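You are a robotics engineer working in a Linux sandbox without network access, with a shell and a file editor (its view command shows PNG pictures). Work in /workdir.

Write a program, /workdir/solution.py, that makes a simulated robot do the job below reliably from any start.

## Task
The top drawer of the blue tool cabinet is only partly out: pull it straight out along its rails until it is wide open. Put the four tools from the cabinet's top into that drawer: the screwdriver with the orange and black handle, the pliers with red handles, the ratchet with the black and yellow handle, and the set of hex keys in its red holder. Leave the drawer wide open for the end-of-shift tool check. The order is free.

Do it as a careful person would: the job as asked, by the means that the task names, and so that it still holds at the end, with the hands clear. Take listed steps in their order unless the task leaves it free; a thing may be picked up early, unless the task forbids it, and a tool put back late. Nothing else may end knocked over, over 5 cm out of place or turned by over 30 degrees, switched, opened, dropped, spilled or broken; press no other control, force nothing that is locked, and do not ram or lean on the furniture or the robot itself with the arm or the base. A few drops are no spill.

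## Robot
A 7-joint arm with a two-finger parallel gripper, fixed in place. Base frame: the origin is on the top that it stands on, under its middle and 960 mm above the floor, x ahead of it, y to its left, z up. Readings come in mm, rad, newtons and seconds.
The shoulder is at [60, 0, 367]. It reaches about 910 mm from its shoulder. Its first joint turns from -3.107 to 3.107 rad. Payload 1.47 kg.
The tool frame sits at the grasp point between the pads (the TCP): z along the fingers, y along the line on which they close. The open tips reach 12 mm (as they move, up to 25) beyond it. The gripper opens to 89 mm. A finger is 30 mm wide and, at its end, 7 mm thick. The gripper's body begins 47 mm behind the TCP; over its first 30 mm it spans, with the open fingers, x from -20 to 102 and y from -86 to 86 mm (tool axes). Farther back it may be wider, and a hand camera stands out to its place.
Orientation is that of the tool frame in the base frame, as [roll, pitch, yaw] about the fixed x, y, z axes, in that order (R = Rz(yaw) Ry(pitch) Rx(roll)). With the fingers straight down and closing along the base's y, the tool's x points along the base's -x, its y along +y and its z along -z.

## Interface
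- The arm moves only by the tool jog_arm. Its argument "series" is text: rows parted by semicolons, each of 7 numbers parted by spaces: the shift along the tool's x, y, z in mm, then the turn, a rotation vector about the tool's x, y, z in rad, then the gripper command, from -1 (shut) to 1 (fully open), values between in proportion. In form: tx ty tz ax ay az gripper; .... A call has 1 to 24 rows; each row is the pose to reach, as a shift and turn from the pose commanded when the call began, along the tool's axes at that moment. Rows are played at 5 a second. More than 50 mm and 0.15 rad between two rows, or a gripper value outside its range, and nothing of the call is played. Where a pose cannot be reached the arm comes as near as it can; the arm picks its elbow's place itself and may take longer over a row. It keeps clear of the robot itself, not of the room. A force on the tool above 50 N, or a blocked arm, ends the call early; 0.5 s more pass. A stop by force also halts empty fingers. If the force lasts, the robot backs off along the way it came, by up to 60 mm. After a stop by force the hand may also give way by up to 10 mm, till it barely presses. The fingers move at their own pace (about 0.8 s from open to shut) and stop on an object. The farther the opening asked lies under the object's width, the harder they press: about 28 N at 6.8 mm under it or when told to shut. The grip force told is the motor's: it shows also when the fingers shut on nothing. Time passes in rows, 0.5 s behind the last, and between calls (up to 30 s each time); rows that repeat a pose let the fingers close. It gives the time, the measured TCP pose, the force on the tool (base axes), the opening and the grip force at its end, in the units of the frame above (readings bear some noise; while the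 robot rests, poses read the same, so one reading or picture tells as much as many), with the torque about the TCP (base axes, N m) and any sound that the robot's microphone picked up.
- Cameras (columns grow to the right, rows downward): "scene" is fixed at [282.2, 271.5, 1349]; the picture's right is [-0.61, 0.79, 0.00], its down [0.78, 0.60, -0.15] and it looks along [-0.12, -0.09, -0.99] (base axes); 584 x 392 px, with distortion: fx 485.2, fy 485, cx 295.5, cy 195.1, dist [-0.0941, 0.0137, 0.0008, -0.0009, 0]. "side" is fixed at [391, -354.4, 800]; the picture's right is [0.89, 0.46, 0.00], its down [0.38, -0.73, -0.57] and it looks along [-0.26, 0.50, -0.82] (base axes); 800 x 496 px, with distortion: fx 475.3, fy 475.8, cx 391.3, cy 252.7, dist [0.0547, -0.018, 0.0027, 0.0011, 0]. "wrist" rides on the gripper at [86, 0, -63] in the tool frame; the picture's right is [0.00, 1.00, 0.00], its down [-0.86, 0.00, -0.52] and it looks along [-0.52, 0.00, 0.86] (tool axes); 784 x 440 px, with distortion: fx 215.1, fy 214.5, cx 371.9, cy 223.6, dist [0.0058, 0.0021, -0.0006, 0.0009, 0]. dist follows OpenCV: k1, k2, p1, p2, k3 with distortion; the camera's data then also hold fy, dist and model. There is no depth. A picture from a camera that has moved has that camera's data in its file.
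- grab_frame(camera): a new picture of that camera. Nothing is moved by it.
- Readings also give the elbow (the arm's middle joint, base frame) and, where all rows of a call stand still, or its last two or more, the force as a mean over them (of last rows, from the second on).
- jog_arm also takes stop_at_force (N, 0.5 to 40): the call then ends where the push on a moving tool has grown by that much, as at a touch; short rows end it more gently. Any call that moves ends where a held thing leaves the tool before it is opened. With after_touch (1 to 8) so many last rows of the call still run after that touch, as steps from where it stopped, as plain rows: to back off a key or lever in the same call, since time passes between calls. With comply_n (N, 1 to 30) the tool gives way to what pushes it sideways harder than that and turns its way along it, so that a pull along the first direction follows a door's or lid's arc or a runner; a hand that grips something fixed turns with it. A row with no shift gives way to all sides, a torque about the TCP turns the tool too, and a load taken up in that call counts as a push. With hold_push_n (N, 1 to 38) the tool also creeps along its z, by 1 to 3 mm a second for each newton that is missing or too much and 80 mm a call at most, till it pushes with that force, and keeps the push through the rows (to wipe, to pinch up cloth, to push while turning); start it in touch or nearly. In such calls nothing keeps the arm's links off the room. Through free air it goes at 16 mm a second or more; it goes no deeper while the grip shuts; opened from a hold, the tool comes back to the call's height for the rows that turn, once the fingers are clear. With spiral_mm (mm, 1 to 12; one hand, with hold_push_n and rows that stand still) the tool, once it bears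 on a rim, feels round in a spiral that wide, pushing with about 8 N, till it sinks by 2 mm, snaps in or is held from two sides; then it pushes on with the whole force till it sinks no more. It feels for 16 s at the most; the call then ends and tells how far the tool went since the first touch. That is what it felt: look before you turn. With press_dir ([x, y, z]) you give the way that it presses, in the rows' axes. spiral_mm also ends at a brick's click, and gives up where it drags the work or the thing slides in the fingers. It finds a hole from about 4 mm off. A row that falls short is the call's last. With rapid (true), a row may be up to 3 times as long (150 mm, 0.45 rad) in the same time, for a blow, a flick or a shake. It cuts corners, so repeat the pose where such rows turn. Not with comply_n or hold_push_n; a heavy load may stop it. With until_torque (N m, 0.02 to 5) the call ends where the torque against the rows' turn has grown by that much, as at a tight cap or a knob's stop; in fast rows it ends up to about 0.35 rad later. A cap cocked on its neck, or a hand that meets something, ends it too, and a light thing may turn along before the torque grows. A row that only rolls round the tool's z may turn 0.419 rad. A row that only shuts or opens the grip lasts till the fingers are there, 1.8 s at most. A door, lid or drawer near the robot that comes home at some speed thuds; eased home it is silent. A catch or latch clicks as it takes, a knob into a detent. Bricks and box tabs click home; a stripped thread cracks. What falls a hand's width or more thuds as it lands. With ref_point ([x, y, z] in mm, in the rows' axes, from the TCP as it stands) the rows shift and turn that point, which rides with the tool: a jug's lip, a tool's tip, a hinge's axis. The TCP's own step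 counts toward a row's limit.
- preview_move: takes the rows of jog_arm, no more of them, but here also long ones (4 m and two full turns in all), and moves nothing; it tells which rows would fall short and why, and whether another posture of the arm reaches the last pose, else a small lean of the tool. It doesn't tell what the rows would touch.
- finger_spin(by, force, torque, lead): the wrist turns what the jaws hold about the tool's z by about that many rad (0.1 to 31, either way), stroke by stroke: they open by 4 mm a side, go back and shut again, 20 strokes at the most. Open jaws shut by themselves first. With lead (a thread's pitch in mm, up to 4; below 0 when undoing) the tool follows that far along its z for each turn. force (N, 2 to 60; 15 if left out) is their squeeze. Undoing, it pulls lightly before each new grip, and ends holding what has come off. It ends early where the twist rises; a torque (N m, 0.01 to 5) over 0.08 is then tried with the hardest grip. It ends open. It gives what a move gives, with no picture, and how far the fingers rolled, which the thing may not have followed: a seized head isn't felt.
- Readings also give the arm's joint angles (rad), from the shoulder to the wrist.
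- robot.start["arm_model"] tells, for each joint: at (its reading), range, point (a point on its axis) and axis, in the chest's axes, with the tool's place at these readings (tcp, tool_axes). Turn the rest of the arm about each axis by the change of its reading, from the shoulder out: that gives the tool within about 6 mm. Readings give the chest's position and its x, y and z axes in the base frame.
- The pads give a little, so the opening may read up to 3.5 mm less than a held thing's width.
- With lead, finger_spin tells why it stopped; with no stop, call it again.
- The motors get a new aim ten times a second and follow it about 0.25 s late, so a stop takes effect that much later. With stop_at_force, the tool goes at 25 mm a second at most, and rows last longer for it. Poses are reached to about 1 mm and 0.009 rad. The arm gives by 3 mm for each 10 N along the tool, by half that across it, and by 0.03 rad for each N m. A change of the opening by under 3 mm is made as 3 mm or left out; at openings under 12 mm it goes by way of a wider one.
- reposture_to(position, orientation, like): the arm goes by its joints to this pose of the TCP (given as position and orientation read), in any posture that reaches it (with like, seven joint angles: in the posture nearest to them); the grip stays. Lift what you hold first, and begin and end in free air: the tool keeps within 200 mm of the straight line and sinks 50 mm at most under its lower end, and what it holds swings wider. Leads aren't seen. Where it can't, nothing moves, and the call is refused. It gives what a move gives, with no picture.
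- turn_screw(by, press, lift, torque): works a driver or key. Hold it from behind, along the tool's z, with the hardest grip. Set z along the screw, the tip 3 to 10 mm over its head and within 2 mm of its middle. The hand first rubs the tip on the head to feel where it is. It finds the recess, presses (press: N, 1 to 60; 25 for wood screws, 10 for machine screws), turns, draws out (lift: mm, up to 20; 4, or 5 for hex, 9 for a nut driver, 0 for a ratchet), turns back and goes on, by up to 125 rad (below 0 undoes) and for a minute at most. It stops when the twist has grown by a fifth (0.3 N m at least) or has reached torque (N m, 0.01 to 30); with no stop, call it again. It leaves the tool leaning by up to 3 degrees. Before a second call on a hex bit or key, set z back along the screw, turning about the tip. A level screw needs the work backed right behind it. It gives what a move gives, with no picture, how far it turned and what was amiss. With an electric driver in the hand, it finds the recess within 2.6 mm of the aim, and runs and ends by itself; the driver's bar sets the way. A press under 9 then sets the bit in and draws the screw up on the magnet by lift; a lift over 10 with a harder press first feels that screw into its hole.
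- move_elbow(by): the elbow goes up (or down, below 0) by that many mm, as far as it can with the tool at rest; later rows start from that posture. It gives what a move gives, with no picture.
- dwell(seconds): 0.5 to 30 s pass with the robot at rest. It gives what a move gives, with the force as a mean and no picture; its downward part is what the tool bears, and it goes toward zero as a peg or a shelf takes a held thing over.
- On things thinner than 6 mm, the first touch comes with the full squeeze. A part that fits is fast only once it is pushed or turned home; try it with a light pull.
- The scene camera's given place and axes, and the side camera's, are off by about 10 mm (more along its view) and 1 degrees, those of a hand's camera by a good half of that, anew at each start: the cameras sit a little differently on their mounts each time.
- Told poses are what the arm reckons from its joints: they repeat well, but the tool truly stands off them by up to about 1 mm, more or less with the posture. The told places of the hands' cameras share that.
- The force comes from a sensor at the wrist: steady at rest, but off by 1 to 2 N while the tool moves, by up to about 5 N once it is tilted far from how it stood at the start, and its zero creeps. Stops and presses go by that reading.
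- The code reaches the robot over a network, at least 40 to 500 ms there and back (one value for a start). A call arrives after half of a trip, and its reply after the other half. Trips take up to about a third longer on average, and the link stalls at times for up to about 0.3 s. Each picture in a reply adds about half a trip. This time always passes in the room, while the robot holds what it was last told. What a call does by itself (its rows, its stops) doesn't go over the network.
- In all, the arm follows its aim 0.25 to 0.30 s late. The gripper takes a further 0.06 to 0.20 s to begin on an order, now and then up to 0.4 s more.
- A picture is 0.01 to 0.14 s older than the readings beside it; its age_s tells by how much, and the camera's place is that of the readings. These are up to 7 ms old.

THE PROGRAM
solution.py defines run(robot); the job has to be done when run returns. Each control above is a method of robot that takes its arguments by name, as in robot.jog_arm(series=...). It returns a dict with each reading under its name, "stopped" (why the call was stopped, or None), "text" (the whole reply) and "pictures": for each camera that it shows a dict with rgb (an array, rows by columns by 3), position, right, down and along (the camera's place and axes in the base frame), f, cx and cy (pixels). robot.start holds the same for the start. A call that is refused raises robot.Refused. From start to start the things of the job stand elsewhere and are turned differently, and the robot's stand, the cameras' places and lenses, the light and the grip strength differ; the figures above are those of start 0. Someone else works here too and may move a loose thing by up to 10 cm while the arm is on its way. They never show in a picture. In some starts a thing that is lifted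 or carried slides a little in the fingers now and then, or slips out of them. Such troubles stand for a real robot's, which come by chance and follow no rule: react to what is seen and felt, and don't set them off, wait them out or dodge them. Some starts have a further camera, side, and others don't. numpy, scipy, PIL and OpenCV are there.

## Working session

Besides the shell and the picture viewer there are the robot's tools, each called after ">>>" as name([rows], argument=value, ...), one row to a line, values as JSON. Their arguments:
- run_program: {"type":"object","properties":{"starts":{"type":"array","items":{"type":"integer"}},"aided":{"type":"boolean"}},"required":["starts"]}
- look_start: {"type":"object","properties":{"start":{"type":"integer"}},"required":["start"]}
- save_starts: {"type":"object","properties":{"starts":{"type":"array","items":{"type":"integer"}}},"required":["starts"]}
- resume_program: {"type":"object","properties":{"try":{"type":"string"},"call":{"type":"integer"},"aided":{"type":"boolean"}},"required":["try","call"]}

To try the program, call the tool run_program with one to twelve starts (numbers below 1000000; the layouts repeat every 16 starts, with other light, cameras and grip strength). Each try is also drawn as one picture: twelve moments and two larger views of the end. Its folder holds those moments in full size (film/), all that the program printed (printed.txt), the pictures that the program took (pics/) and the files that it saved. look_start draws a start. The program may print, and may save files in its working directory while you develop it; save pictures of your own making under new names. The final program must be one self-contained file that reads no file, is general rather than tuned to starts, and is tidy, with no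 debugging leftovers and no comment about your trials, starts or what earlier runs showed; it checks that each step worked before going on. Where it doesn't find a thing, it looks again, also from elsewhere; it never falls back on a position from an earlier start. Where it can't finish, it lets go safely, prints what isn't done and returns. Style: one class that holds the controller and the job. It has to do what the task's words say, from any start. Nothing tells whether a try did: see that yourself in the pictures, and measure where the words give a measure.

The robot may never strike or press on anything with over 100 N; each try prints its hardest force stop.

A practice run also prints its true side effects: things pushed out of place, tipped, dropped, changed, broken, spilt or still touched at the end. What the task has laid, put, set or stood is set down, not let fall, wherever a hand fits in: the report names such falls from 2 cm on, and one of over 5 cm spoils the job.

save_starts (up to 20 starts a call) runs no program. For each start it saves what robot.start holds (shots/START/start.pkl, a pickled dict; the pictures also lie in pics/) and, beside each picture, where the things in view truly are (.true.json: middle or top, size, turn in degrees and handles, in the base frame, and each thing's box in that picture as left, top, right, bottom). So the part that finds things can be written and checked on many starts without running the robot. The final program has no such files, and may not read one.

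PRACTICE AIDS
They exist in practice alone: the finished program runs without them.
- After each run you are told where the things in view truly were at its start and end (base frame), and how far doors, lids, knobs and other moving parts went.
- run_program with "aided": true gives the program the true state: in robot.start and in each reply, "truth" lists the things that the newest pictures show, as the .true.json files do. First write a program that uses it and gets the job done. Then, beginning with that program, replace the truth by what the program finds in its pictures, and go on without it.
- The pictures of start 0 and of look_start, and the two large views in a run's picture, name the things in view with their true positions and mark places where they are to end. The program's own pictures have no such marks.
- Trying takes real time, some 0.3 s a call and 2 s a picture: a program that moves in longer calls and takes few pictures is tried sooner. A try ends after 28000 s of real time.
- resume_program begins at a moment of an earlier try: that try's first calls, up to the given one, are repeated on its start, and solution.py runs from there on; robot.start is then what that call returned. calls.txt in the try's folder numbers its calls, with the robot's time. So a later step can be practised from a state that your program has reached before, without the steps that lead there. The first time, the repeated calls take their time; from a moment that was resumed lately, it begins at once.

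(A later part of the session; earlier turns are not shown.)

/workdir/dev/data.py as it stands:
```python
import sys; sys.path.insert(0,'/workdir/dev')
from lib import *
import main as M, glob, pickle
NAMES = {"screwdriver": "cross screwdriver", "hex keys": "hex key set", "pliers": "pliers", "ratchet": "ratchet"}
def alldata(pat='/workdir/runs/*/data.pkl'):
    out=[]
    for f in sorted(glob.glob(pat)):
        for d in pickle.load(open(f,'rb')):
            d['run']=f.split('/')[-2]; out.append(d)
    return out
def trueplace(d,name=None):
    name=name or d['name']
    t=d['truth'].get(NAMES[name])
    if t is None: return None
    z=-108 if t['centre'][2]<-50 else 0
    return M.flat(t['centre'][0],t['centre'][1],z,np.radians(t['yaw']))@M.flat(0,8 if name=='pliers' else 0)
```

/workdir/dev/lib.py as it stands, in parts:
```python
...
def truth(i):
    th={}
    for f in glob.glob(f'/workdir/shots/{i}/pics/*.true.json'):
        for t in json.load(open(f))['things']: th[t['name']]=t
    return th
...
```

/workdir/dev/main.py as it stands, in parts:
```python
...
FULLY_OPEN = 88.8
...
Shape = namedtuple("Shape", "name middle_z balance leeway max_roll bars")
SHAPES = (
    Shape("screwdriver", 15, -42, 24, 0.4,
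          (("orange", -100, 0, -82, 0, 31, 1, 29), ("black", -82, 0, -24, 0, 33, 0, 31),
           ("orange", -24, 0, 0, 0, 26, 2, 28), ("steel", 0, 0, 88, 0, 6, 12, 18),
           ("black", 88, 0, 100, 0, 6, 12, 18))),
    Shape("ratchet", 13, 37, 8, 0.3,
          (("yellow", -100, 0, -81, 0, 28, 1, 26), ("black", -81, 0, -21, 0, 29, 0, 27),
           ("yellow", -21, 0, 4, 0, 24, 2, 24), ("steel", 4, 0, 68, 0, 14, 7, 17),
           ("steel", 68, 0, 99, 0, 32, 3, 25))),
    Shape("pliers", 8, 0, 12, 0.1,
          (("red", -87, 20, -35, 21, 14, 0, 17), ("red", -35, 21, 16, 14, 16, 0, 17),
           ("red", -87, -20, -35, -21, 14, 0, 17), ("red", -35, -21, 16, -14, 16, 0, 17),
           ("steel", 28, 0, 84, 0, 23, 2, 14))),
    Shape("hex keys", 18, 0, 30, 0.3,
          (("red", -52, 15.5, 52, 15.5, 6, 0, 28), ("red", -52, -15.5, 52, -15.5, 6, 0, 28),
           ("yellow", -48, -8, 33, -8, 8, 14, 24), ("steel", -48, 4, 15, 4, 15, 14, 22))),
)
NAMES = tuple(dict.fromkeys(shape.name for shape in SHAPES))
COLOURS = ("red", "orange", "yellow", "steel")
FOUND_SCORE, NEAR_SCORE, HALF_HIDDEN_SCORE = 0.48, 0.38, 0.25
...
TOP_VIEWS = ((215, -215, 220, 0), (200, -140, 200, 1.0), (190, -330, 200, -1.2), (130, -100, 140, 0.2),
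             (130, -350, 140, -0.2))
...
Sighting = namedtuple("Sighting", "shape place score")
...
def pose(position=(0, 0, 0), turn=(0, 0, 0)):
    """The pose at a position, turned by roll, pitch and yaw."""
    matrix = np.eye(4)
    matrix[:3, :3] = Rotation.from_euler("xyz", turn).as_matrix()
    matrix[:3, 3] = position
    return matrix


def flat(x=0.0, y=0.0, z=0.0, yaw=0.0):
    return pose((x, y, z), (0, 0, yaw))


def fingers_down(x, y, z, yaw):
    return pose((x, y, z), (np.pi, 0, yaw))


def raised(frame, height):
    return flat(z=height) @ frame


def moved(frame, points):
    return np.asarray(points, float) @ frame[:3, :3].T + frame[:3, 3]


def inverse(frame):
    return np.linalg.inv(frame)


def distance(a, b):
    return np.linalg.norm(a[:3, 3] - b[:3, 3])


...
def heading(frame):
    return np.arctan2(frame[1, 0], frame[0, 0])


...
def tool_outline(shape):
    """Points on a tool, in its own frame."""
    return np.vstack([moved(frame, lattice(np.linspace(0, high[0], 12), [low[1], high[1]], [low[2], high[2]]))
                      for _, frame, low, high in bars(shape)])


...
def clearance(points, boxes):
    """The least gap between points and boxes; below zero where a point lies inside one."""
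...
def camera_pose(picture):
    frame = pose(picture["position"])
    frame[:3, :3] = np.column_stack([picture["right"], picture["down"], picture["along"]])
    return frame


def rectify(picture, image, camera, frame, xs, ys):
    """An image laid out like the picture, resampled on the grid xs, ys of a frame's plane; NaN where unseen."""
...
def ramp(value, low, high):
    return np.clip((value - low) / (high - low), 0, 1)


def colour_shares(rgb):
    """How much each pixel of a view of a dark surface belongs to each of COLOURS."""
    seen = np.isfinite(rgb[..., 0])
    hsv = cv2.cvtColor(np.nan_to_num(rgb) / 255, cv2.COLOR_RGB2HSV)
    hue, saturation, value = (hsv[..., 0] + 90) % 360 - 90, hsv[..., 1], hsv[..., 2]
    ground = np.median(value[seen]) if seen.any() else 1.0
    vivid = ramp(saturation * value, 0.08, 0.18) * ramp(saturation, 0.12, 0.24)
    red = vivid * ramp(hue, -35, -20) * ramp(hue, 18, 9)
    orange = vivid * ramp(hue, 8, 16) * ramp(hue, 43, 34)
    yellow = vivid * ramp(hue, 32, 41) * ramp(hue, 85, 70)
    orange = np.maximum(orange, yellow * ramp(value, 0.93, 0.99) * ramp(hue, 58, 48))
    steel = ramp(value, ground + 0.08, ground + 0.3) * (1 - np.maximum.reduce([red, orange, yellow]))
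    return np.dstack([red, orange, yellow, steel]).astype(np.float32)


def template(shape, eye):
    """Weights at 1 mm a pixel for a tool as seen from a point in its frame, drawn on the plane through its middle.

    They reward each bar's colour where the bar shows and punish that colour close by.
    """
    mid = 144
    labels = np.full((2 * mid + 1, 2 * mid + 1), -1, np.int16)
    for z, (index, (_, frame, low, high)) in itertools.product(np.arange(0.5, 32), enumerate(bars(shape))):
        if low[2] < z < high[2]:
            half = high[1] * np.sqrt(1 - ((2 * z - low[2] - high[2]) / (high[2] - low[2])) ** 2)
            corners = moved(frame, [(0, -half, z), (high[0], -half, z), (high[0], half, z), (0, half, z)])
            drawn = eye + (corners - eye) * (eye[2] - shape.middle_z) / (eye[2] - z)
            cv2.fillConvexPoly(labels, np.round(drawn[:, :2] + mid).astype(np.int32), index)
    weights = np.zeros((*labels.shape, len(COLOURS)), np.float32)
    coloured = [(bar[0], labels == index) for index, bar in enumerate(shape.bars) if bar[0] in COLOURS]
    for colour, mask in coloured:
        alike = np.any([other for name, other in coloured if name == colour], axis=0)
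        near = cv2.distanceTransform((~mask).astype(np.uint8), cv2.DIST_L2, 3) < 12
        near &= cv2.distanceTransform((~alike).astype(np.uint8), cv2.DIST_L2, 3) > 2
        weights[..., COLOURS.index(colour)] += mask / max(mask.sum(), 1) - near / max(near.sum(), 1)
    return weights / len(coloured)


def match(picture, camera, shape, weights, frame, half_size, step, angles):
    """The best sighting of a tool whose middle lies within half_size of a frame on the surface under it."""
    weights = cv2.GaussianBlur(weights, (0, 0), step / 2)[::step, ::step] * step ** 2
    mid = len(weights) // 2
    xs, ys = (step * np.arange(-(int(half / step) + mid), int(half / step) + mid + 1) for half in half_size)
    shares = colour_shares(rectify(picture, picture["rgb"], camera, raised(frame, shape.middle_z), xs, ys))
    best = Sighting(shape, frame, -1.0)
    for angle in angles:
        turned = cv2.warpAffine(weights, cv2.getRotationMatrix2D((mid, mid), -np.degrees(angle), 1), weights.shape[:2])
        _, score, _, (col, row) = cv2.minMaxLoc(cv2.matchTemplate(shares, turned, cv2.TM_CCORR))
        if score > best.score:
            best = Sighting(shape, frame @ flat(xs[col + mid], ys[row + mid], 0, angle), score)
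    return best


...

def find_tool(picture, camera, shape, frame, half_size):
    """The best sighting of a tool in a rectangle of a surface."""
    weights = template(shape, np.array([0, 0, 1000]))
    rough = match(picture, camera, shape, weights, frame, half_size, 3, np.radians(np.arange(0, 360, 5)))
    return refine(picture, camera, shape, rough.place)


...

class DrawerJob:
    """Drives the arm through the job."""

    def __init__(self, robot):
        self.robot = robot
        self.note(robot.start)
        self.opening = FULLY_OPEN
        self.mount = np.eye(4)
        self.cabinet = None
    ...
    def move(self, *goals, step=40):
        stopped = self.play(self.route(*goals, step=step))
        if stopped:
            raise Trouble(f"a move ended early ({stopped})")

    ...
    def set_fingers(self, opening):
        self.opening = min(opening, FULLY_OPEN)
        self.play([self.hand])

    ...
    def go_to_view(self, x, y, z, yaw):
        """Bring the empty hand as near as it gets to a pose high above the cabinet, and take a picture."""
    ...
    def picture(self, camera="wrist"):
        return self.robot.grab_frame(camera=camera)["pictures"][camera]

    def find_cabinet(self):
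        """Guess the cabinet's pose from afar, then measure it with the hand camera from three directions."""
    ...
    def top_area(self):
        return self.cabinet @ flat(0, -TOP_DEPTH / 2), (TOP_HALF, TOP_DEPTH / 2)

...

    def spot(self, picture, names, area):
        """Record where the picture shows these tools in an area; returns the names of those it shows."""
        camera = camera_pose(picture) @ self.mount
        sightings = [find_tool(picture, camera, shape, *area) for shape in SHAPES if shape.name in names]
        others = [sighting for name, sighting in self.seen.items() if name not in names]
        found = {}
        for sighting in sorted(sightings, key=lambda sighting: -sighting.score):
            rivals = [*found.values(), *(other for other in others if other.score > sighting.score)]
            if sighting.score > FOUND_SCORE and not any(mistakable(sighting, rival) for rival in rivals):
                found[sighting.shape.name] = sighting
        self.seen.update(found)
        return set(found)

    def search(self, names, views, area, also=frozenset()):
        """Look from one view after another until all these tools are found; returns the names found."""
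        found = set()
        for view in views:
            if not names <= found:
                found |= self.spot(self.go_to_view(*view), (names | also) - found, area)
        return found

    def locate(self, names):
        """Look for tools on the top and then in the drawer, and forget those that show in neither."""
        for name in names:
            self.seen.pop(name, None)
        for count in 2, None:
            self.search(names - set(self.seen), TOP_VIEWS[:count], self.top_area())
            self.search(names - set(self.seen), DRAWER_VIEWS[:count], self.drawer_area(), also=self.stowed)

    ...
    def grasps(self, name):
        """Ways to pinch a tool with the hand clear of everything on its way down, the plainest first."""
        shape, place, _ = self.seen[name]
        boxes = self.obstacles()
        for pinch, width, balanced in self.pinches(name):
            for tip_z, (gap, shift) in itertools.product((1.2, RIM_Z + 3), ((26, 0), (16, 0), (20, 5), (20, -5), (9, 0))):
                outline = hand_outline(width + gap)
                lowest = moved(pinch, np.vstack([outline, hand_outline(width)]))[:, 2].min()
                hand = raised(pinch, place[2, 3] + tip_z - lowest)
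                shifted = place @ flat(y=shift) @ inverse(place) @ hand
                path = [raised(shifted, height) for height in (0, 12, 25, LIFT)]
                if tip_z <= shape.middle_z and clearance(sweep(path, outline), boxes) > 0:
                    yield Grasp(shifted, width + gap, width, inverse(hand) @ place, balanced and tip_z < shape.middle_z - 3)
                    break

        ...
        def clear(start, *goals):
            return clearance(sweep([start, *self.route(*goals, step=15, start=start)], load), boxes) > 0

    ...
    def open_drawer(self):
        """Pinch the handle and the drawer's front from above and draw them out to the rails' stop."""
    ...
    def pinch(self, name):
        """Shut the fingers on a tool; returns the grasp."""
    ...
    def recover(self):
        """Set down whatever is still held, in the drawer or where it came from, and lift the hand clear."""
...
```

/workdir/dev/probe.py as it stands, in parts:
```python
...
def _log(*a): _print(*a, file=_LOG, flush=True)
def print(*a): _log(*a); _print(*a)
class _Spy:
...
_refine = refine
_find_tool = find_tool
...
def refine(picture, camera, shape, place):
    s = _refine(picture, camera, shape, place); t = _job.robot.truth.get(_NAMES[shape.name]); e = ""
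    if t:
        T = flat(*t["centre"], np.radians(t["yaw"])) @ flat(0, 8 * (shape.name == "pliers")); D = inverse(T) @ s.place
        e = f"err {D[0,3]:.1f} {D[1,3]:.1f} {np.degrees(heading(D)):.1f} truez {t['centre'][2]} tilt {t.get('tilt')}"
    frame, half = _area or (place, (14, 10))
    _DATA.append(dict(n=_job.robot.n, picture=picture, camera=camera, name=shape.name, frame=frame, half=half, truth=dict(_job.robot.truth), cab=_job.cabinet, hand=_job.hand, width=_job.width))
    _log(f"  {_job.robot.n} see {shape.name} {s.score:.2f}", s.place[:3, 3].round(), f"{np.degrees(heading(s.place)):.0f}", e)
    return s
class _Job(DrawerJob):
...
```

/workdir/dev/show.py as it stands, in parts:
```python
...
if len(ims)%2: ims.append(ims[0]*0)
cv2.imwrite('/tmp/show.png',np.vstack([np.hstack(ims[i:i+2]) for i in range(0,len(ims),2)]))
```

```bash
cd /workdir && python3 - <<'E'
s=open('dev/main.py').read()
def rep(a,b,new):
    global s
    i=s.index(a); j=s.index(b,i)
    s=s[:i]+new+s[j:]
def sub(a,b):
    global s
    assert s.count(a)==1,(a,s.count(a))
    s=s.replace(a,b)
rep('SHAPES = (','NAMES = ','''SHAPES = (
    Shape("hex keys", 18, 0, 30, 0.3,
          (("red", -52, 15.5, 52, 15.5, 6, 0, 28), ("red", -52, -15.5, 52, -15.5, 6, 0, 28),
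           ("yellow", -48, -8, 33, -8, 8, 14, 24), ("steel", -48, 4, 15, 4, 15, 14, 22))),
    Shape("screwdriver", 15, -42, 24, 0.4,
          (("orange", -100, 0, -82, 0, 31, 1, 29), ("black", -82, 0, -24, 0, 33, 0, 31),
           ("orange", -24, 0, 0, 0, 26, 2, 28), ("streak", 0, 0, 88, 0, 6, 12, 18),
           ("black", 88, 0, 100, 0, 6, 12, 18))),
    Shape("ratchet", 13, 37, 8, 0.3,
          (("yellow", -100, 0, -81, 0, 28, 1, 26), ("black", -81, 0, -21, 0, 29, 0, 27),
           ("yellow", -21, 0, 4, 0, 24, 2, 24), ("steel", 4, 0, 68, 0, 14, 7, 17),
           ("steel", 68, 0, 99, 0, 32, 3, 25))),
    Shape("pliers", 8, 0, 12, 0.1,
          (("red", -87, 20, -35, 21, 14, 0, 17), ("red", -35, 21, 16, 14, 16, 0, 17),
           ("red", -87, -20, -35, -21, 14, 0, 17), ("red", -35, -21, 16, -14, 16, 0, 17),
           ("steel", 28, 0, 84, 0, 23, 2, 14))),
)
''')
sub('COLOURS = ("red", "orange", "yellow", "steel")','COLOURS = ("red", "orange", "yellow", "steel", "streak")')
rep('def colour_shares','def template','''def colour_shares(rgb, step):
    """How much each pixel of a view of a dark surface, at step mm a pixel, belongs to each of COLOURS.

    A streak is a thin rod, which mirrors either the lamps or the dark.
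    """
    seen = np.isfinite(rgb[..., 0])
    hsv = cv2.cvtColor(np.nan_to_num(rgb) / 255, cv2.COLOR_RGB2HSV)
    hue, saturation, value = (hsv[..., 0] + 90) % 360 - 90, hsv[..., 1], hsv[..., 2]
    ground = np.median(value[seen]) if seen.any() else 1.0
    vivid = ramp(saturation * value, 0.08, 0.18) * ramp(saturation, 0.12, 0.24)
    red = vivid * ramp(hue, -35, -20) * ramp(hue, 18, 9)
    orange = vivid * ramp(hue, 8, 16) * ramp(hue, 43, 34)
    yellow = vivid * ramp(hue, 32, 41) * ramp(hue, 85, 70)
    orange = np.maximum(orange, yellow * ramp(value, 0.93, 0.99) * ramp(hue, 58, 48))
    plain = 1 - np.maximum.reduce([red, orange, yellow])
    around = cv2.medianBlur((255 * value).astype(np.uint8), 21 // step) / 255
    streak = plain * np.maximum(ramp(value - around, 0.05, 0.2), ramp(1 - value / (around + 0.01), 0.2, 0.5))
    return np.dstack([red, orange, yellow, plain * ramp(value, ground + 0.08, ground + 0.3), streak]).astype(np.float32)


def cast(points, eye, z):
    """Where the rays from an eye through points meet the level plane at z."""
    return (eye + (points - eye) * (eye[2] - z) / (eye[2] - points[:, 2:]))[:, :2]


''')
sub('''            drawn = eye + (corners - eye) * (eye[2] - shape.middle_z) / (eye[2] - z)
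            cv2.fillConvexPoly(labels, np.round(drawn[:, :2] + mid).astype(np.int32), index)
''','''            cv2.fillConvexPoly(labels, np.round(cast(corners, eye, shape.middle_z) + mid).astype(np.int32), index)
''')
rep('def match(','class DrawerJob','''def match(picture, camera, shape, weights, frame, half_size, step, angles, known=()):
    """The best sighting of a tool, leaving out known ones, with its middle within half_size of a frame under it."""
    used = weights.any(axis=(0, 1))
    weights = cv2.GaussianBlur(weights[..., used], (0, 0), step / 2)[::step, ::step] * step ** 2
    mid = len(weights) // 2
    xs, ys = (step * np.arange(-(int(half / step) + mid), int(half / step) + mid + 1) for half in half_size)
    view = rectify(picture, picture["rgb"], camera, raised(frame, shape.middle_z), xs, ys)
    shares = np.ascontiguousarray(colour_shares(view, step)[..., used])
    for other in known:
        outline = moved(inverse(frame) @ other.place, 1.15 * tool_outline(other.shape))
        pixels = (cast(outline, (inverse(frame) @ camera)[:3, 3], shape.middle_z) - (xs[0], ys[0])) / step
        cv2.fillConvexPoly(shares, cv2.convexHull(pixels.astype(np.int32)), 0)
    best = Sighting(shape, frame, -1.0)
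    for angle in angles:
        turned = cv2.warpAffine(weights, cv2.getRotationMatrix2D((mid, mid), -np.degrees(angle), 1), weights.shape[:2])
        _, score, _, (col, row) = cv2.minMaxLoc(cv2.matchTemplate(shares, turned, cv2.TM_CCORR))
        if score > best.score:
            best = Sighting(shape, frame @ flat(xs[col + mid], ys[row + mid], 0, angle), score)
    return best


def refine(picture, camera, shape, place):
    """The best sighting of a tool close to a place."""
    weights = template(shape, (inverse(place) @ camera)[:3, 3])
    return match(picture, camera, shape, weights, place, (30, 12), 1, np.radians(np.arange(-6, 7)))


def find_tool(picture, camera, shape, area, known):
    """The best sighting of a tool in a rectangle of a surface, leaving out the tools already known there."""
    weights = template(shape, np.array([0, 0, 1000]))
    rough = match(picture, camera, shape, weights, *area, 3, np.radians(np.arange(0, 360, 5)), known)
    return refine(picture, camera, shape, rough.place)


''')
rep('    def spot(self','    def search(self','''    def spot(self, picture, names, area):
        """Record where the picture shows these tools in an area; returns the names of those it shows."""
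        camera = camera_pose(picture) @ self.mount
        found = set()
        for shape in SHAPES:
            if shape.name in names - found:
                known = [other for name, other in self.seen.items() if name not in names - found
                         and abs(other.place[2, 3] - area[0][2, 3]) < 1]
                sighting = find_tool(picture, camera, shape, area, known)
                if sighting.score > FOUND_SCORE:
                    self.seen[shape.name] = sighting
                    found.add(shape.name)
        return found

''')
open('dev/main.py','w').write(s)
p=open('dev/probe.py').read()
p=p.replace('''def find_tool(picture, camera, shape, frame, half_size):
    global _area
    _area = frame, half_size
    s = _find_tool(picture, camera, shape, frame, half_size); _area = None''','''def find_tool(picture, camera, shape, area, known):
    global _area
    _area = area
    s = _find_tool(picture, camera, shape, area, known); _area = None''')
open('dev/probe.py','w').write(p)
E
cat > dev/ev.py <<'E'
from data import *
import multiprocessing as mp, time
cv2.setNumThreads(1)
D=[]
for pat in sys.argv[1:]: D+=alldata('/workdir/runs/'+pat+'/data.pkl')
SH={s.name:s for s in M.SHAPES[::-1]}
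items=[];seen=set()
def tp(d,name):
    T=trueplace(d,name)
    if T is not None and name=='pliers' and d['truth'][NAMES[name]].get('tilt',0)>150: T=T@M.flat(0,-16)
    return T
for d in D:
    near=d['half'][0]<=130
    key=(d['run'].split('_')[1],d['name'] if near else 0,tuple((d['camera'][:3,3]/15).round()),tuple(tuple((tp(d,n)[:3,3]/10).round()) for n in ([d['name']] if near else NAMES) if tp(d,n) is not None))
    if key not in seen: seen.add(key); items.append(d)
def visible(d,T):
    p=d['picture']; c=M.moved(M.inverse(d['camera'])@T,[(-90,0,15),(90,0,15),(0,0,15)])
    u=p['cx']+p['f']*c[:,0]/c[:,2]; v=p['cy']+p['f']*c[:,1]/c[:,2]
    return bool(np.all((c[:,2]>0)&(u>0)&(u<784)&(v>0)&(v<440)&((v<270)|(abs(u-375)<85))))
def go(i):
    d=items[i]; out=[]
    def add(name,kind,s):
        E=M.inverse(tp(d,name))@s.place
        out.append((name,kind,d['run'],d['n'],s.score,E[0,3],E[1,3],np.degrees(M.heading(E))))
    if d['half'][0]<=130:
        T=tp(d,d['name'])
        s=M.refine(d['picture'],d['camera'],SH[d['name']],d['frame']); kind='grasp' if d['hand'][2,3]-T[2,3]<50 else 'hover'
        add(d['name'],'moved' if M.distance(T,d['frame'])>25 else kind,s)
    else:
        known=[]
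        for sh in M.SHAPES:
            if sh.name in [k.shape.name for k in known]: continue
            s=M.find_tool(d['picture'],d['camera'],sh,(d['frame'],d['half']),known); T=tp(d,sh.name)
            if s.score>M.FOUND_SCORE: known.append(s)
            if T is not None: add(sh.name,'absent' if abs(T[2,3]-d['frame'][2,3])>50 else 'search' if visible(d,T) else 'partial',s)
    return out
t=time.time()
with mp.Pool(2) as p: R=sum(p.map(go,range(len(items)),1),[])
print(len(R),time.time()-t); pickle.dump(R,open('/tmp/R.pkl','wb'))
np.set_printoptions(suppress=True,precision=2,linewidth=200)
tag=lambda x:(x[2][1:].replace('start',''),x[3],round(x[4],2))
for name in SH:
    for kind in 'search','partial','hover','grasp','moved','absent':
        r=sorted([x for x in R if x[0]==name and x[1]==kind],key=lambda x:x[4])
        if not r: continue
        a=np.array([x[4:8] for x in r]); ok=(np.hypot(a[:,1],a[:,2])<25)&((np.abs(a[:,3])<20)|(name=='hex keys'))
        if kind in('moved','absent'): print(name,kind,len(r),'max',[tag(x) for x in r[-4:]]); continue
        if ok.any(): print(name,kind,len(r),'low',[tag(x) for x,o in zip(r,ok) if o][:3],'med',np.median(a[ok,0]).round(2),'max err',np.abs(a[ok,1:]).max(0))
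        if not ok.all(): print('      wrong',(~ok).sum(),[tag(x) for x,o in zip(r,ok) if not o][-6:])
E
cd dev && timeout 570 python3 ev.py '013*' '014*' '021*'
```

```text
1183 347.4057192802429
pliers search 96 low [('14_11', 120, 0.57), ('14_11', 86, 0.58), ('14_11', 130, 0.59)] med 0.86 max err [4.11 5.59 3.71]
      wrong 3 [('21_11', 50, 0.43), ('21_11', 139, 0.43), ('21_11', 96, 0.43)]
pliers partial 40 low [('21_11', 98, 0.11), ('14_11', 93, 0.25), ('14_11', 128, 0.26)] med 0.58 max err [ 4.14  7.31 17.52]
      wrong 14 [('21_11', 83, 0.42), ('21_11', 170, 0.42), ('21_11', 127, 0.42), ('21_11', 38, 0.43), ('21_11', 36, 0.44), ('21_11', 168, 0.45)]
pliers hover 21 low [('14_11', 154, 0.54), ('13_7', 64, 0.75), ('14_15', 46, 0.76)] med 0.84 max err [3.97 2.76 1.55]
pliers grasp 19 low [('14_15', 50, 0.35), ('14_11', 158, 0.46), ('14_15', 129, 0.48)] med 0.74 max err [6.94 1.68 1.47]
pliers moved 1 max [('21_11', 30, 0.09)]
pliers absent 114 max [('13_2', 127, 0.37), ('14_13', 88, 0.38), ('14_13', 109, 0.38), ('14_13', 129, 0.38)]
ratchet search 142 low [('13_9', 22, 0.49), ('21_8', 149, 0.54), ('13_8', 65, 0.57)] med 0.72 max err [4.83 3.97 1.55]
ratchet partial 11 low [('21_11', 96, 0.53), ('21_11', 50, 0.54), ('14_13', 88, 0.61)] med 0.67 max err [3.17 3.02 3.52]
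      wrong 2 [('21_14', 182, 0.2), ('21_14', 115, 0.27)]
ratchet hover 28 low [('13_9', 74, 0.52), ('13_6', 63, 0.53), ('13_8', 70, 0.61)] med 0.71 max err [4.52 2.1  2.39]
ratchet grasp 28 low [('13_9', 78, 0.34), ('13_10', 56, 0.34), ('14_15', 66, 0.35)] med 0.45 max err [11.37  2.4   2.75]
ratchet absent 97 max [('13_1', 65, 0.37), ('14_11', 215, 0.37), ('14_11', 190, 0.38), ('13_1', 85, 0.38)]
screwdriver search 129 low [('14_13', 88, 0.54), ('13_9', 22, 0.56), ('14_11', 89, 0.56)] med 0.81 max err [3.6  6.74 6.39]
screwdriver partial 12 low [('21_11', 52, 0.43), ('13_6', 57, 0.51), ('21_11', 48, 0.62)] med 0.65 max err [9.95 3.53 4.83]
      wrong 5 [('21_14', 115, 0.22), ('21_8', 84, 0.23), ('21_14', 182, 0.26), ('21_11', 230, 0.34), ('21_8', 146, 0.35)]
screwdriver hover 22 low [('14_13', 91, 0.56), ('13_9', 25, 0.61), ('13_5', 43, 0.65)] med 0.76 max err [4.64 4.48 4.53]
screwdriver grasp 19 low [('14_13', 95, 0.43), ('13_5', 47, 0.47), ('14_14', 48, 0.48)] med 0.61 max err [12.66  4.19  4.53]
screwdriver moved 1 max [('13_2', 28, 0.01)]
screwdriver absent 109 max [('13_10', 69, 0.44), ('13_10', 104, 0.44), ('13_10', 49, 0.44), ('13_10', 89, 0.44)]
hex keys search 133 low [('14_11', 93, 0.55), ('14_11', 194, 0.56), ('14_11', 128, 0.57)] med 0.8 max err [6.58 5.32 1.29]
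hex keys partial 16 low [('21_11', 96, 0.61), ('21_11', 127, 0.61), ('21_11', 83, 0.61)] med 0.77 max err [5.11 8.41 5.47]
      wrong 1 [('21_11', 230, 0.11)]
hex keys hover 22 low [('13_2', 92, 0.71), ('14_12', 127, 0.74), ('13_2', 71, 0.76)] med 0.83 max err [4.24 3.4  1.24]
hex keys grasp 21 low [('13_2', 96, 0.53), ('13_8', 98, 0.56), ('13_8', 133, 0.56)] med 0.78 max err [21.21  1.59  1.39]
hex keys moved 1 max [('13_7', 88, 0.0)]
hex keys absent 101 max [('13_6', 77, 0.38), ('14_15', 98, 0.38), ('21_14', 89, 0.4), ('13_8', 123, 0.41)]
```

```bash
cd /workdir/dev && cat > rect.py <<'E'
from data import *
ims=[]
SH={s.name:s for s in M.SHAPES[::-1]}
for a in sys.argv[1:]:
    run,n,name=a.split(':'); D=alldata(f'/workdir/runs/{run}/data.pkl'); d=[d for d in D if d['n']==int(n)][0]
    T=trueplace(d,name); sh=SH[name]
    xs=np.arange(-140,140,.75); ys=np.arange(-90,90,.75)
    v=M.rectify(d['picture'],d['picture']['rgb'],d['camera'],M.raised(T,sh.middle_z),xs,ys)
    im=cv2.cvtColor(np.nan_to_num(v).astype(np.uint8),cv2.COLOR_RGB2BGR)
    for x,y,_ in M.tool_outline(sh): cv2.circle(im,(int((x+140)/.75),int((y+90)/.75)),1,(0,255,0),-1)
    cv2.putText(im,a,(5,15),0,.5,(0,255,255),1); ims.append(im); print(a,d['truth'][NAMES[name]])
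while len(ims)%4: ims.append(ims[0]*0)
cv2.imwrite('/tmp/show.png',np.vstack([np.hstack(ims[i:i+4]) for i in range(0,len(ims),4)]))
E
python3 rect.py 021_start11:21:pliers 021_start11:25:pliers 021_start11:30:pliers 021_start11:36:pliers 021_start11:38:pliers 021_start11:50:pliers 014_start11:95:pliers 014_start11:224:pliers
```

```text
021_start11:21:pliers {'name': 'pliers', 'centre': [230.0, 29.0, 8.0], 'size': [173.0, 40.0, 16.0], 'yaw': 134.0, 'tilt': 1, 'foot_top_z': [-2.0, 17.0], 'handles': [[253.0, -5.0, 7.0]]}
021_start11:25:pliers {'name': 'pliers', 'centre': [230.0, 29.0, 8.0], 'size': [173.0, 40.0, 16.0], 'yaw': 134.0, 'tilt': 1, 'foot_top_z': [-2.0, 17.0], 'handles': [[253.0, -5.0, 7.0]]}
021_start11:30:pliers {'name': 'pliers', 'centre': [175.0, 95.0, 8.0], 'size': [173.0, 40.0, 16.0], 'yaw': 167.0, 'tilt': 1, 'foot_top_z': [-2.0, 17.0], 'handles': [[213.0, 79.0, 7.0]]}
021_start11:36:pliers {'name': 'pliers', 'centre': [175.0, 95.0, 8.0], 'size': [173.0, 40.0, 16.0], 'yaw': 167.0, 'tilt': 1, 'foot_top_z': [-2.0, 17.0], 'handles': [[213.0, 79.0, 7.0]]}
021_start11:38:pliers {'name': 'pliers', 'centre': [175.0, 95.0, 8.0], 'size': [173.0, 40.0, 16.0], 'yaw': 167.0, 'tilt': 1, 'foot_top_z': [-2.0, 17.0], 'handles': [[213.0, 79.0, 7.0]]}
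021_start11:50:pliers {'name': 'pliers', 'centre': [175.0, 95.0, 8.0], 'size': [173.0, 40.0, 16.0], 'yaw': 167.0, 'tilt': 1, 'foot_top_z': [-2.0, 17.0], 'handles': [[213.0, 79.0, 7.0]]}
014_start11:95:pliers {'name': 'pliers', 'centre': [551.0, -47.0, -100.0], 'size': [173.0, 40.0, 16.0], 'yaw': -177.0, 'tilt': 179, 'foot_top_z': [-109.0, -91.0], 'handles': [[590.0, -37.0, -101.0]]}
014_start11:224:pliers {'name': 'pliers', 'centre': [551.0, -43.0, -100.0], 'size': [173.0, 40.0, 16.0], 'yaw': -171.0, 'tilt': 179, 'foot_top_z': [-109.0, -91.0], 'handles': [[590.0, -29.0, -101.0]]}
```

View /tmp/show.png

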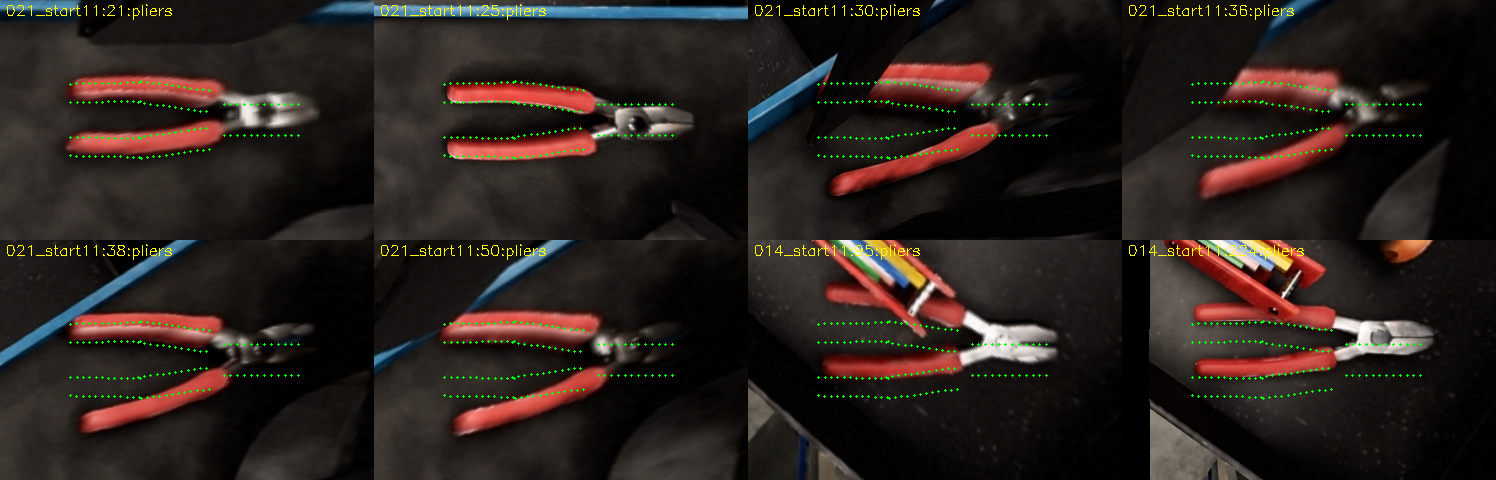

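```bash
cd /workdir && python3 - <<'E'
s=open('dev/main.py').read()
def rep(a,b,new):
    global s
    i=s.index(a); j=s.index(b,i)
    s=s[:i]+new+s[j:]
def sub(a,b):
    global s
    assert s.count(a)==1,(a,s.count(a))
    s=s.replace(a,b)
rep('''    Shape("pliers", 8''','NAMES = ','''    *(Shape("pliers", 8, 0, 12, 0.1,
            (*(("red", x0, side * (y0 + spread * (55 - x0)), x1, side * (y1 + spread * (55 - x1)), 15, 0, 17)
               for side in (1, -1) for x0, y0, x1, y1 in ((-87, 20, -35, 21), (-35, 21, 16, 14))),
             ("steel", 28, 0, 84, 0, 23, 2, 14)))
      for spread in (0, 0.08, 0.16, 0.25)),
)
''')
rep('def refine(','class DrawerJob','''def refine(picture, camera, shape, place, known=()):
    """The best sighting of a tool close to a place."""
    weights = template(shape, (inverse(place) @ camera)[:3, 3])
    return match(picture, camera, shape, weights, place, (30, 12), 1, np.radians(np.arange(-6, 7)), known)


def find_tool(picture, camera, shape, area, known):
    """The best sighting of a tool in a rectangle of a surface."""
    weights = template(shape, np.array([0, 0, 1000]))
    rough = match(picture, camera, shape, weights, *area, 3, np.radians(np.arange(0, 360, 5)), known)
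    return refine(picture, camera, shape, rough.place, known)


def find_tools(picture, camera, names, area, known):
    """Sightings of these tools by name; the clearest is taken first, so that no other is mistaken for it."""
    found = {}
    candidates = [find_tool(picture, camera, shape, area, known) for shape in SHAPES if shape.name in names]
    while candidates and (best := max(candidates, key=lambda sighting: sighting.score)).score > FOUND_SCORE:
        found[best.shape.name] = best
        candidates = [other if distance(other.place, best.place) > 65
                      else find_tool(picture, camera, other.shape, area, [*known, *found.values()])
                      for other in candidates if other.shape.name not in found]
    return found


''')
sub('def match(picture, camera, shape, weights, frame, half_size, step, angles, known=()):','def match(picture, camera, shape, weights, frame, half_size, step, angles, known):')
rep('    def spot(self','    def search(self','''    def spot(self, picture, names, area):
        """Record where the picture shows these tools in an area; returns the names of those it shows."""
        known = [sighting for name, sighting in self.seen.items()
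                 if name not in names and abs(sighting.place[2, 3] - area[0][2, 3]) < 1]
        found = find_tools(picture, camera_pose(picture) @ self.mount, names, area, known)
        self.seen.update(found)
        return set(found)

''')
sub("if tip_z <= shape.middle_z and clearance(","if tip_z <= shape.middle_z and width + gap < FULLY_OPEN and clearance(")
open('dev/main.py','w').write(s)
p=open('dev/probe.py').read()
p=p.replace('''def refine(picture, camera, shape, place):
    s = _refine(picture, camera, shape, place);''','''def refine(picture, camera, shape, place, known=()):
    s = _refine(picture, camera, shape, place, known);''')
p=p.replace('''    _log(f"  {_job.robot.n} see {shape.name} {s.score:.2f}"''','''    if s.score > 0.4 or not _area: _log(f"  {_job.robot.n} see {shape.name}/{SHAPES.index(shape)} {s.score:.2f}"''')
open('dev/probe.py','w').write(p)
e=open('dev/ev.py').read()
i=e.index("        known=[]"); j=e.index("    return out")
e=e[:i]+'''        LOG.clear(); found=M.find_tools(d['picture'],d['camera'],set(NAMES),(d['frame'],d['half']),[])
        for name in NAMES:
            T=tp(d,name); last={x.shape:x for x in LOG if x.shape.name==name}
            s=found.get(name) or max(last.values(),key=lambda x:x.score)
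            if T is not None: add(name,'absent' if abs(T[2,3]-d['frame'][2,3])>50 else 'search' if visible(d,T) else 'partial',s)
'''+e[j:]
e=e.replace("def go(i):","LOG=[];_f=M.find_tool\ndef ft(*a):\n    s=_f(*a); LOG.append(s); return s\nM.find_tool=ft\ndef go(i):")
open('dev/ev.py','w').write(e)
E
cat > /tmp/t.py <<'E'

def run(robot):
    global _job
    np.set_printoptions(suppress=True, linewidth=200)
    job = _job = _Job(_Spy(robot))
    job.find_cabinet(); job.open_drawer()
    for k in range(5):
        try:
            job.locate(set(NAMES))
            t = job.robot.truth["hex key set"]; print(t)
            if 60 < t["tilt"] < 120: break
            grasp = job.pinch("hex keys")
            job.move(raised(grasp.hand, 45), step=12)
            mid = job.cabinet @ fingers_down(120, -230, 110, 0)
            job.move(mid, mid @ pose(turn=(1.1, 0, 0)), raised(mid @ pose(turn=(1.1, 0, 0)), -35), step=25)
            job.set_fingers(88); job.picked_at = None; job.move(job.hand @ flat(z=-50), raised(mid, 60))
        except Trouble as e:
            print(e); job.recover()
    for view in TOP_VIEWS:
        job.spot(job.go_to_view(*view), {"hex keys"}, job.top_area())
    _pickle.dump(_DATA, open("data.pkl", "wb"))
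E
cat dev/main.py dev/probe.py /tmp/t.py > solution.py
```

```text
(no output)
```

>>> run_program(starts=[5], aided=true)

```text
start 5: the program ran to its end; ended at 195 s after 102 calls; force stops 0; side effects: hex key set was let fall 3 cm into its place; picture: runs/022_start5/film.png
truly, at the start (base frame, mm): top tool cabinet drawer middle [200.0, 209.0, -88.0], slid to 130.0 (shut 0.0, open 375.0); cross screwdriver middle [453.0, 54.0, 15.0], turned -127.0 degrees; top tool cabinet drawer inside top [200.0, 119.0, -108.0], turned 180.0 degrees; pliers middle [261.0, 80.0, 8.0], turned 40.0 degrees; ratchet middle [400.0, -70.0, 16.0], turned 0.0 degrees; hex key set middle [331.0, -144.0, 14.0], turned 170.0 degrees
truly, at the end (base frame, mm): top tool cabinet drawer middle [200.0, 454.0, -88.0], slid to 375.0 (shut 0.0, open 375.0); cross screwdriver middle [453.0, 54.0, 15.0], turned -127.0 degrees; top tool cabinet drawer inside top [200.0, 364.0, -108.0], turned 180.0 degrees; pliers middle [260.0, 80.0, 8.0], turned 40.0 degrees; ratchet middle [400.0, -70.0, 16.0], turned 0.0 degrees; hex key set middle [319.0, 39.0, 18.0], turned -175.0 degrees
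truly, parts that move: top tool cabinet drawer slides from 0 (shut) to 375 (open) mm: 130 at the start, 130 to 375 on the way, 375 at the end; third tool cabinet drawer slides from 0 (shut) to 375 (open) mm: 0 at the start, 0 to 0 on the way, 0 at the end; fourth tool cabinet drawer slides from 0 (shut) to 375 (open) mm: 0 at the start, 0 to 0 on the way, 0 at the end
CAB [199.7 210.2] 0.27 mount [ 2.1 -4.5 -3.8] [0.11 0.58 0.08]
{'name': 'hex key set', 'centre': [331.0, -144.0, 14.0], 'size': [105.0, 36.0, 28.0], 'yaw': 170.0, 'tilt': 0, 'foot_top_z': [0.0, 28.0]}
{'name': 'hex key set', 'centre': [322.0, 6.0, 14.0], 'size': [105.0, 36.0, 28.0], 'yaw': 180.0, 'tilt': 0, 'foot_top_z': [0.0, 28.0]}
{'name': 'hex key set', 'centre': [328.0, 54.0, 14.0], 'size': [105.0, 36.0, 28.0], 'yaw': -178.0, 'tilt': 0, 'foot_top_z': [0.0, 28.0]}
{'name': 'hex key set', 'centre': [319.0, 39.0, 18.0], 'size': [105.0, 36.0, 28.0], 'yaw': -175.0, 'tilt': 90, 'foot_top_z': [0.0, 36.0]}
```

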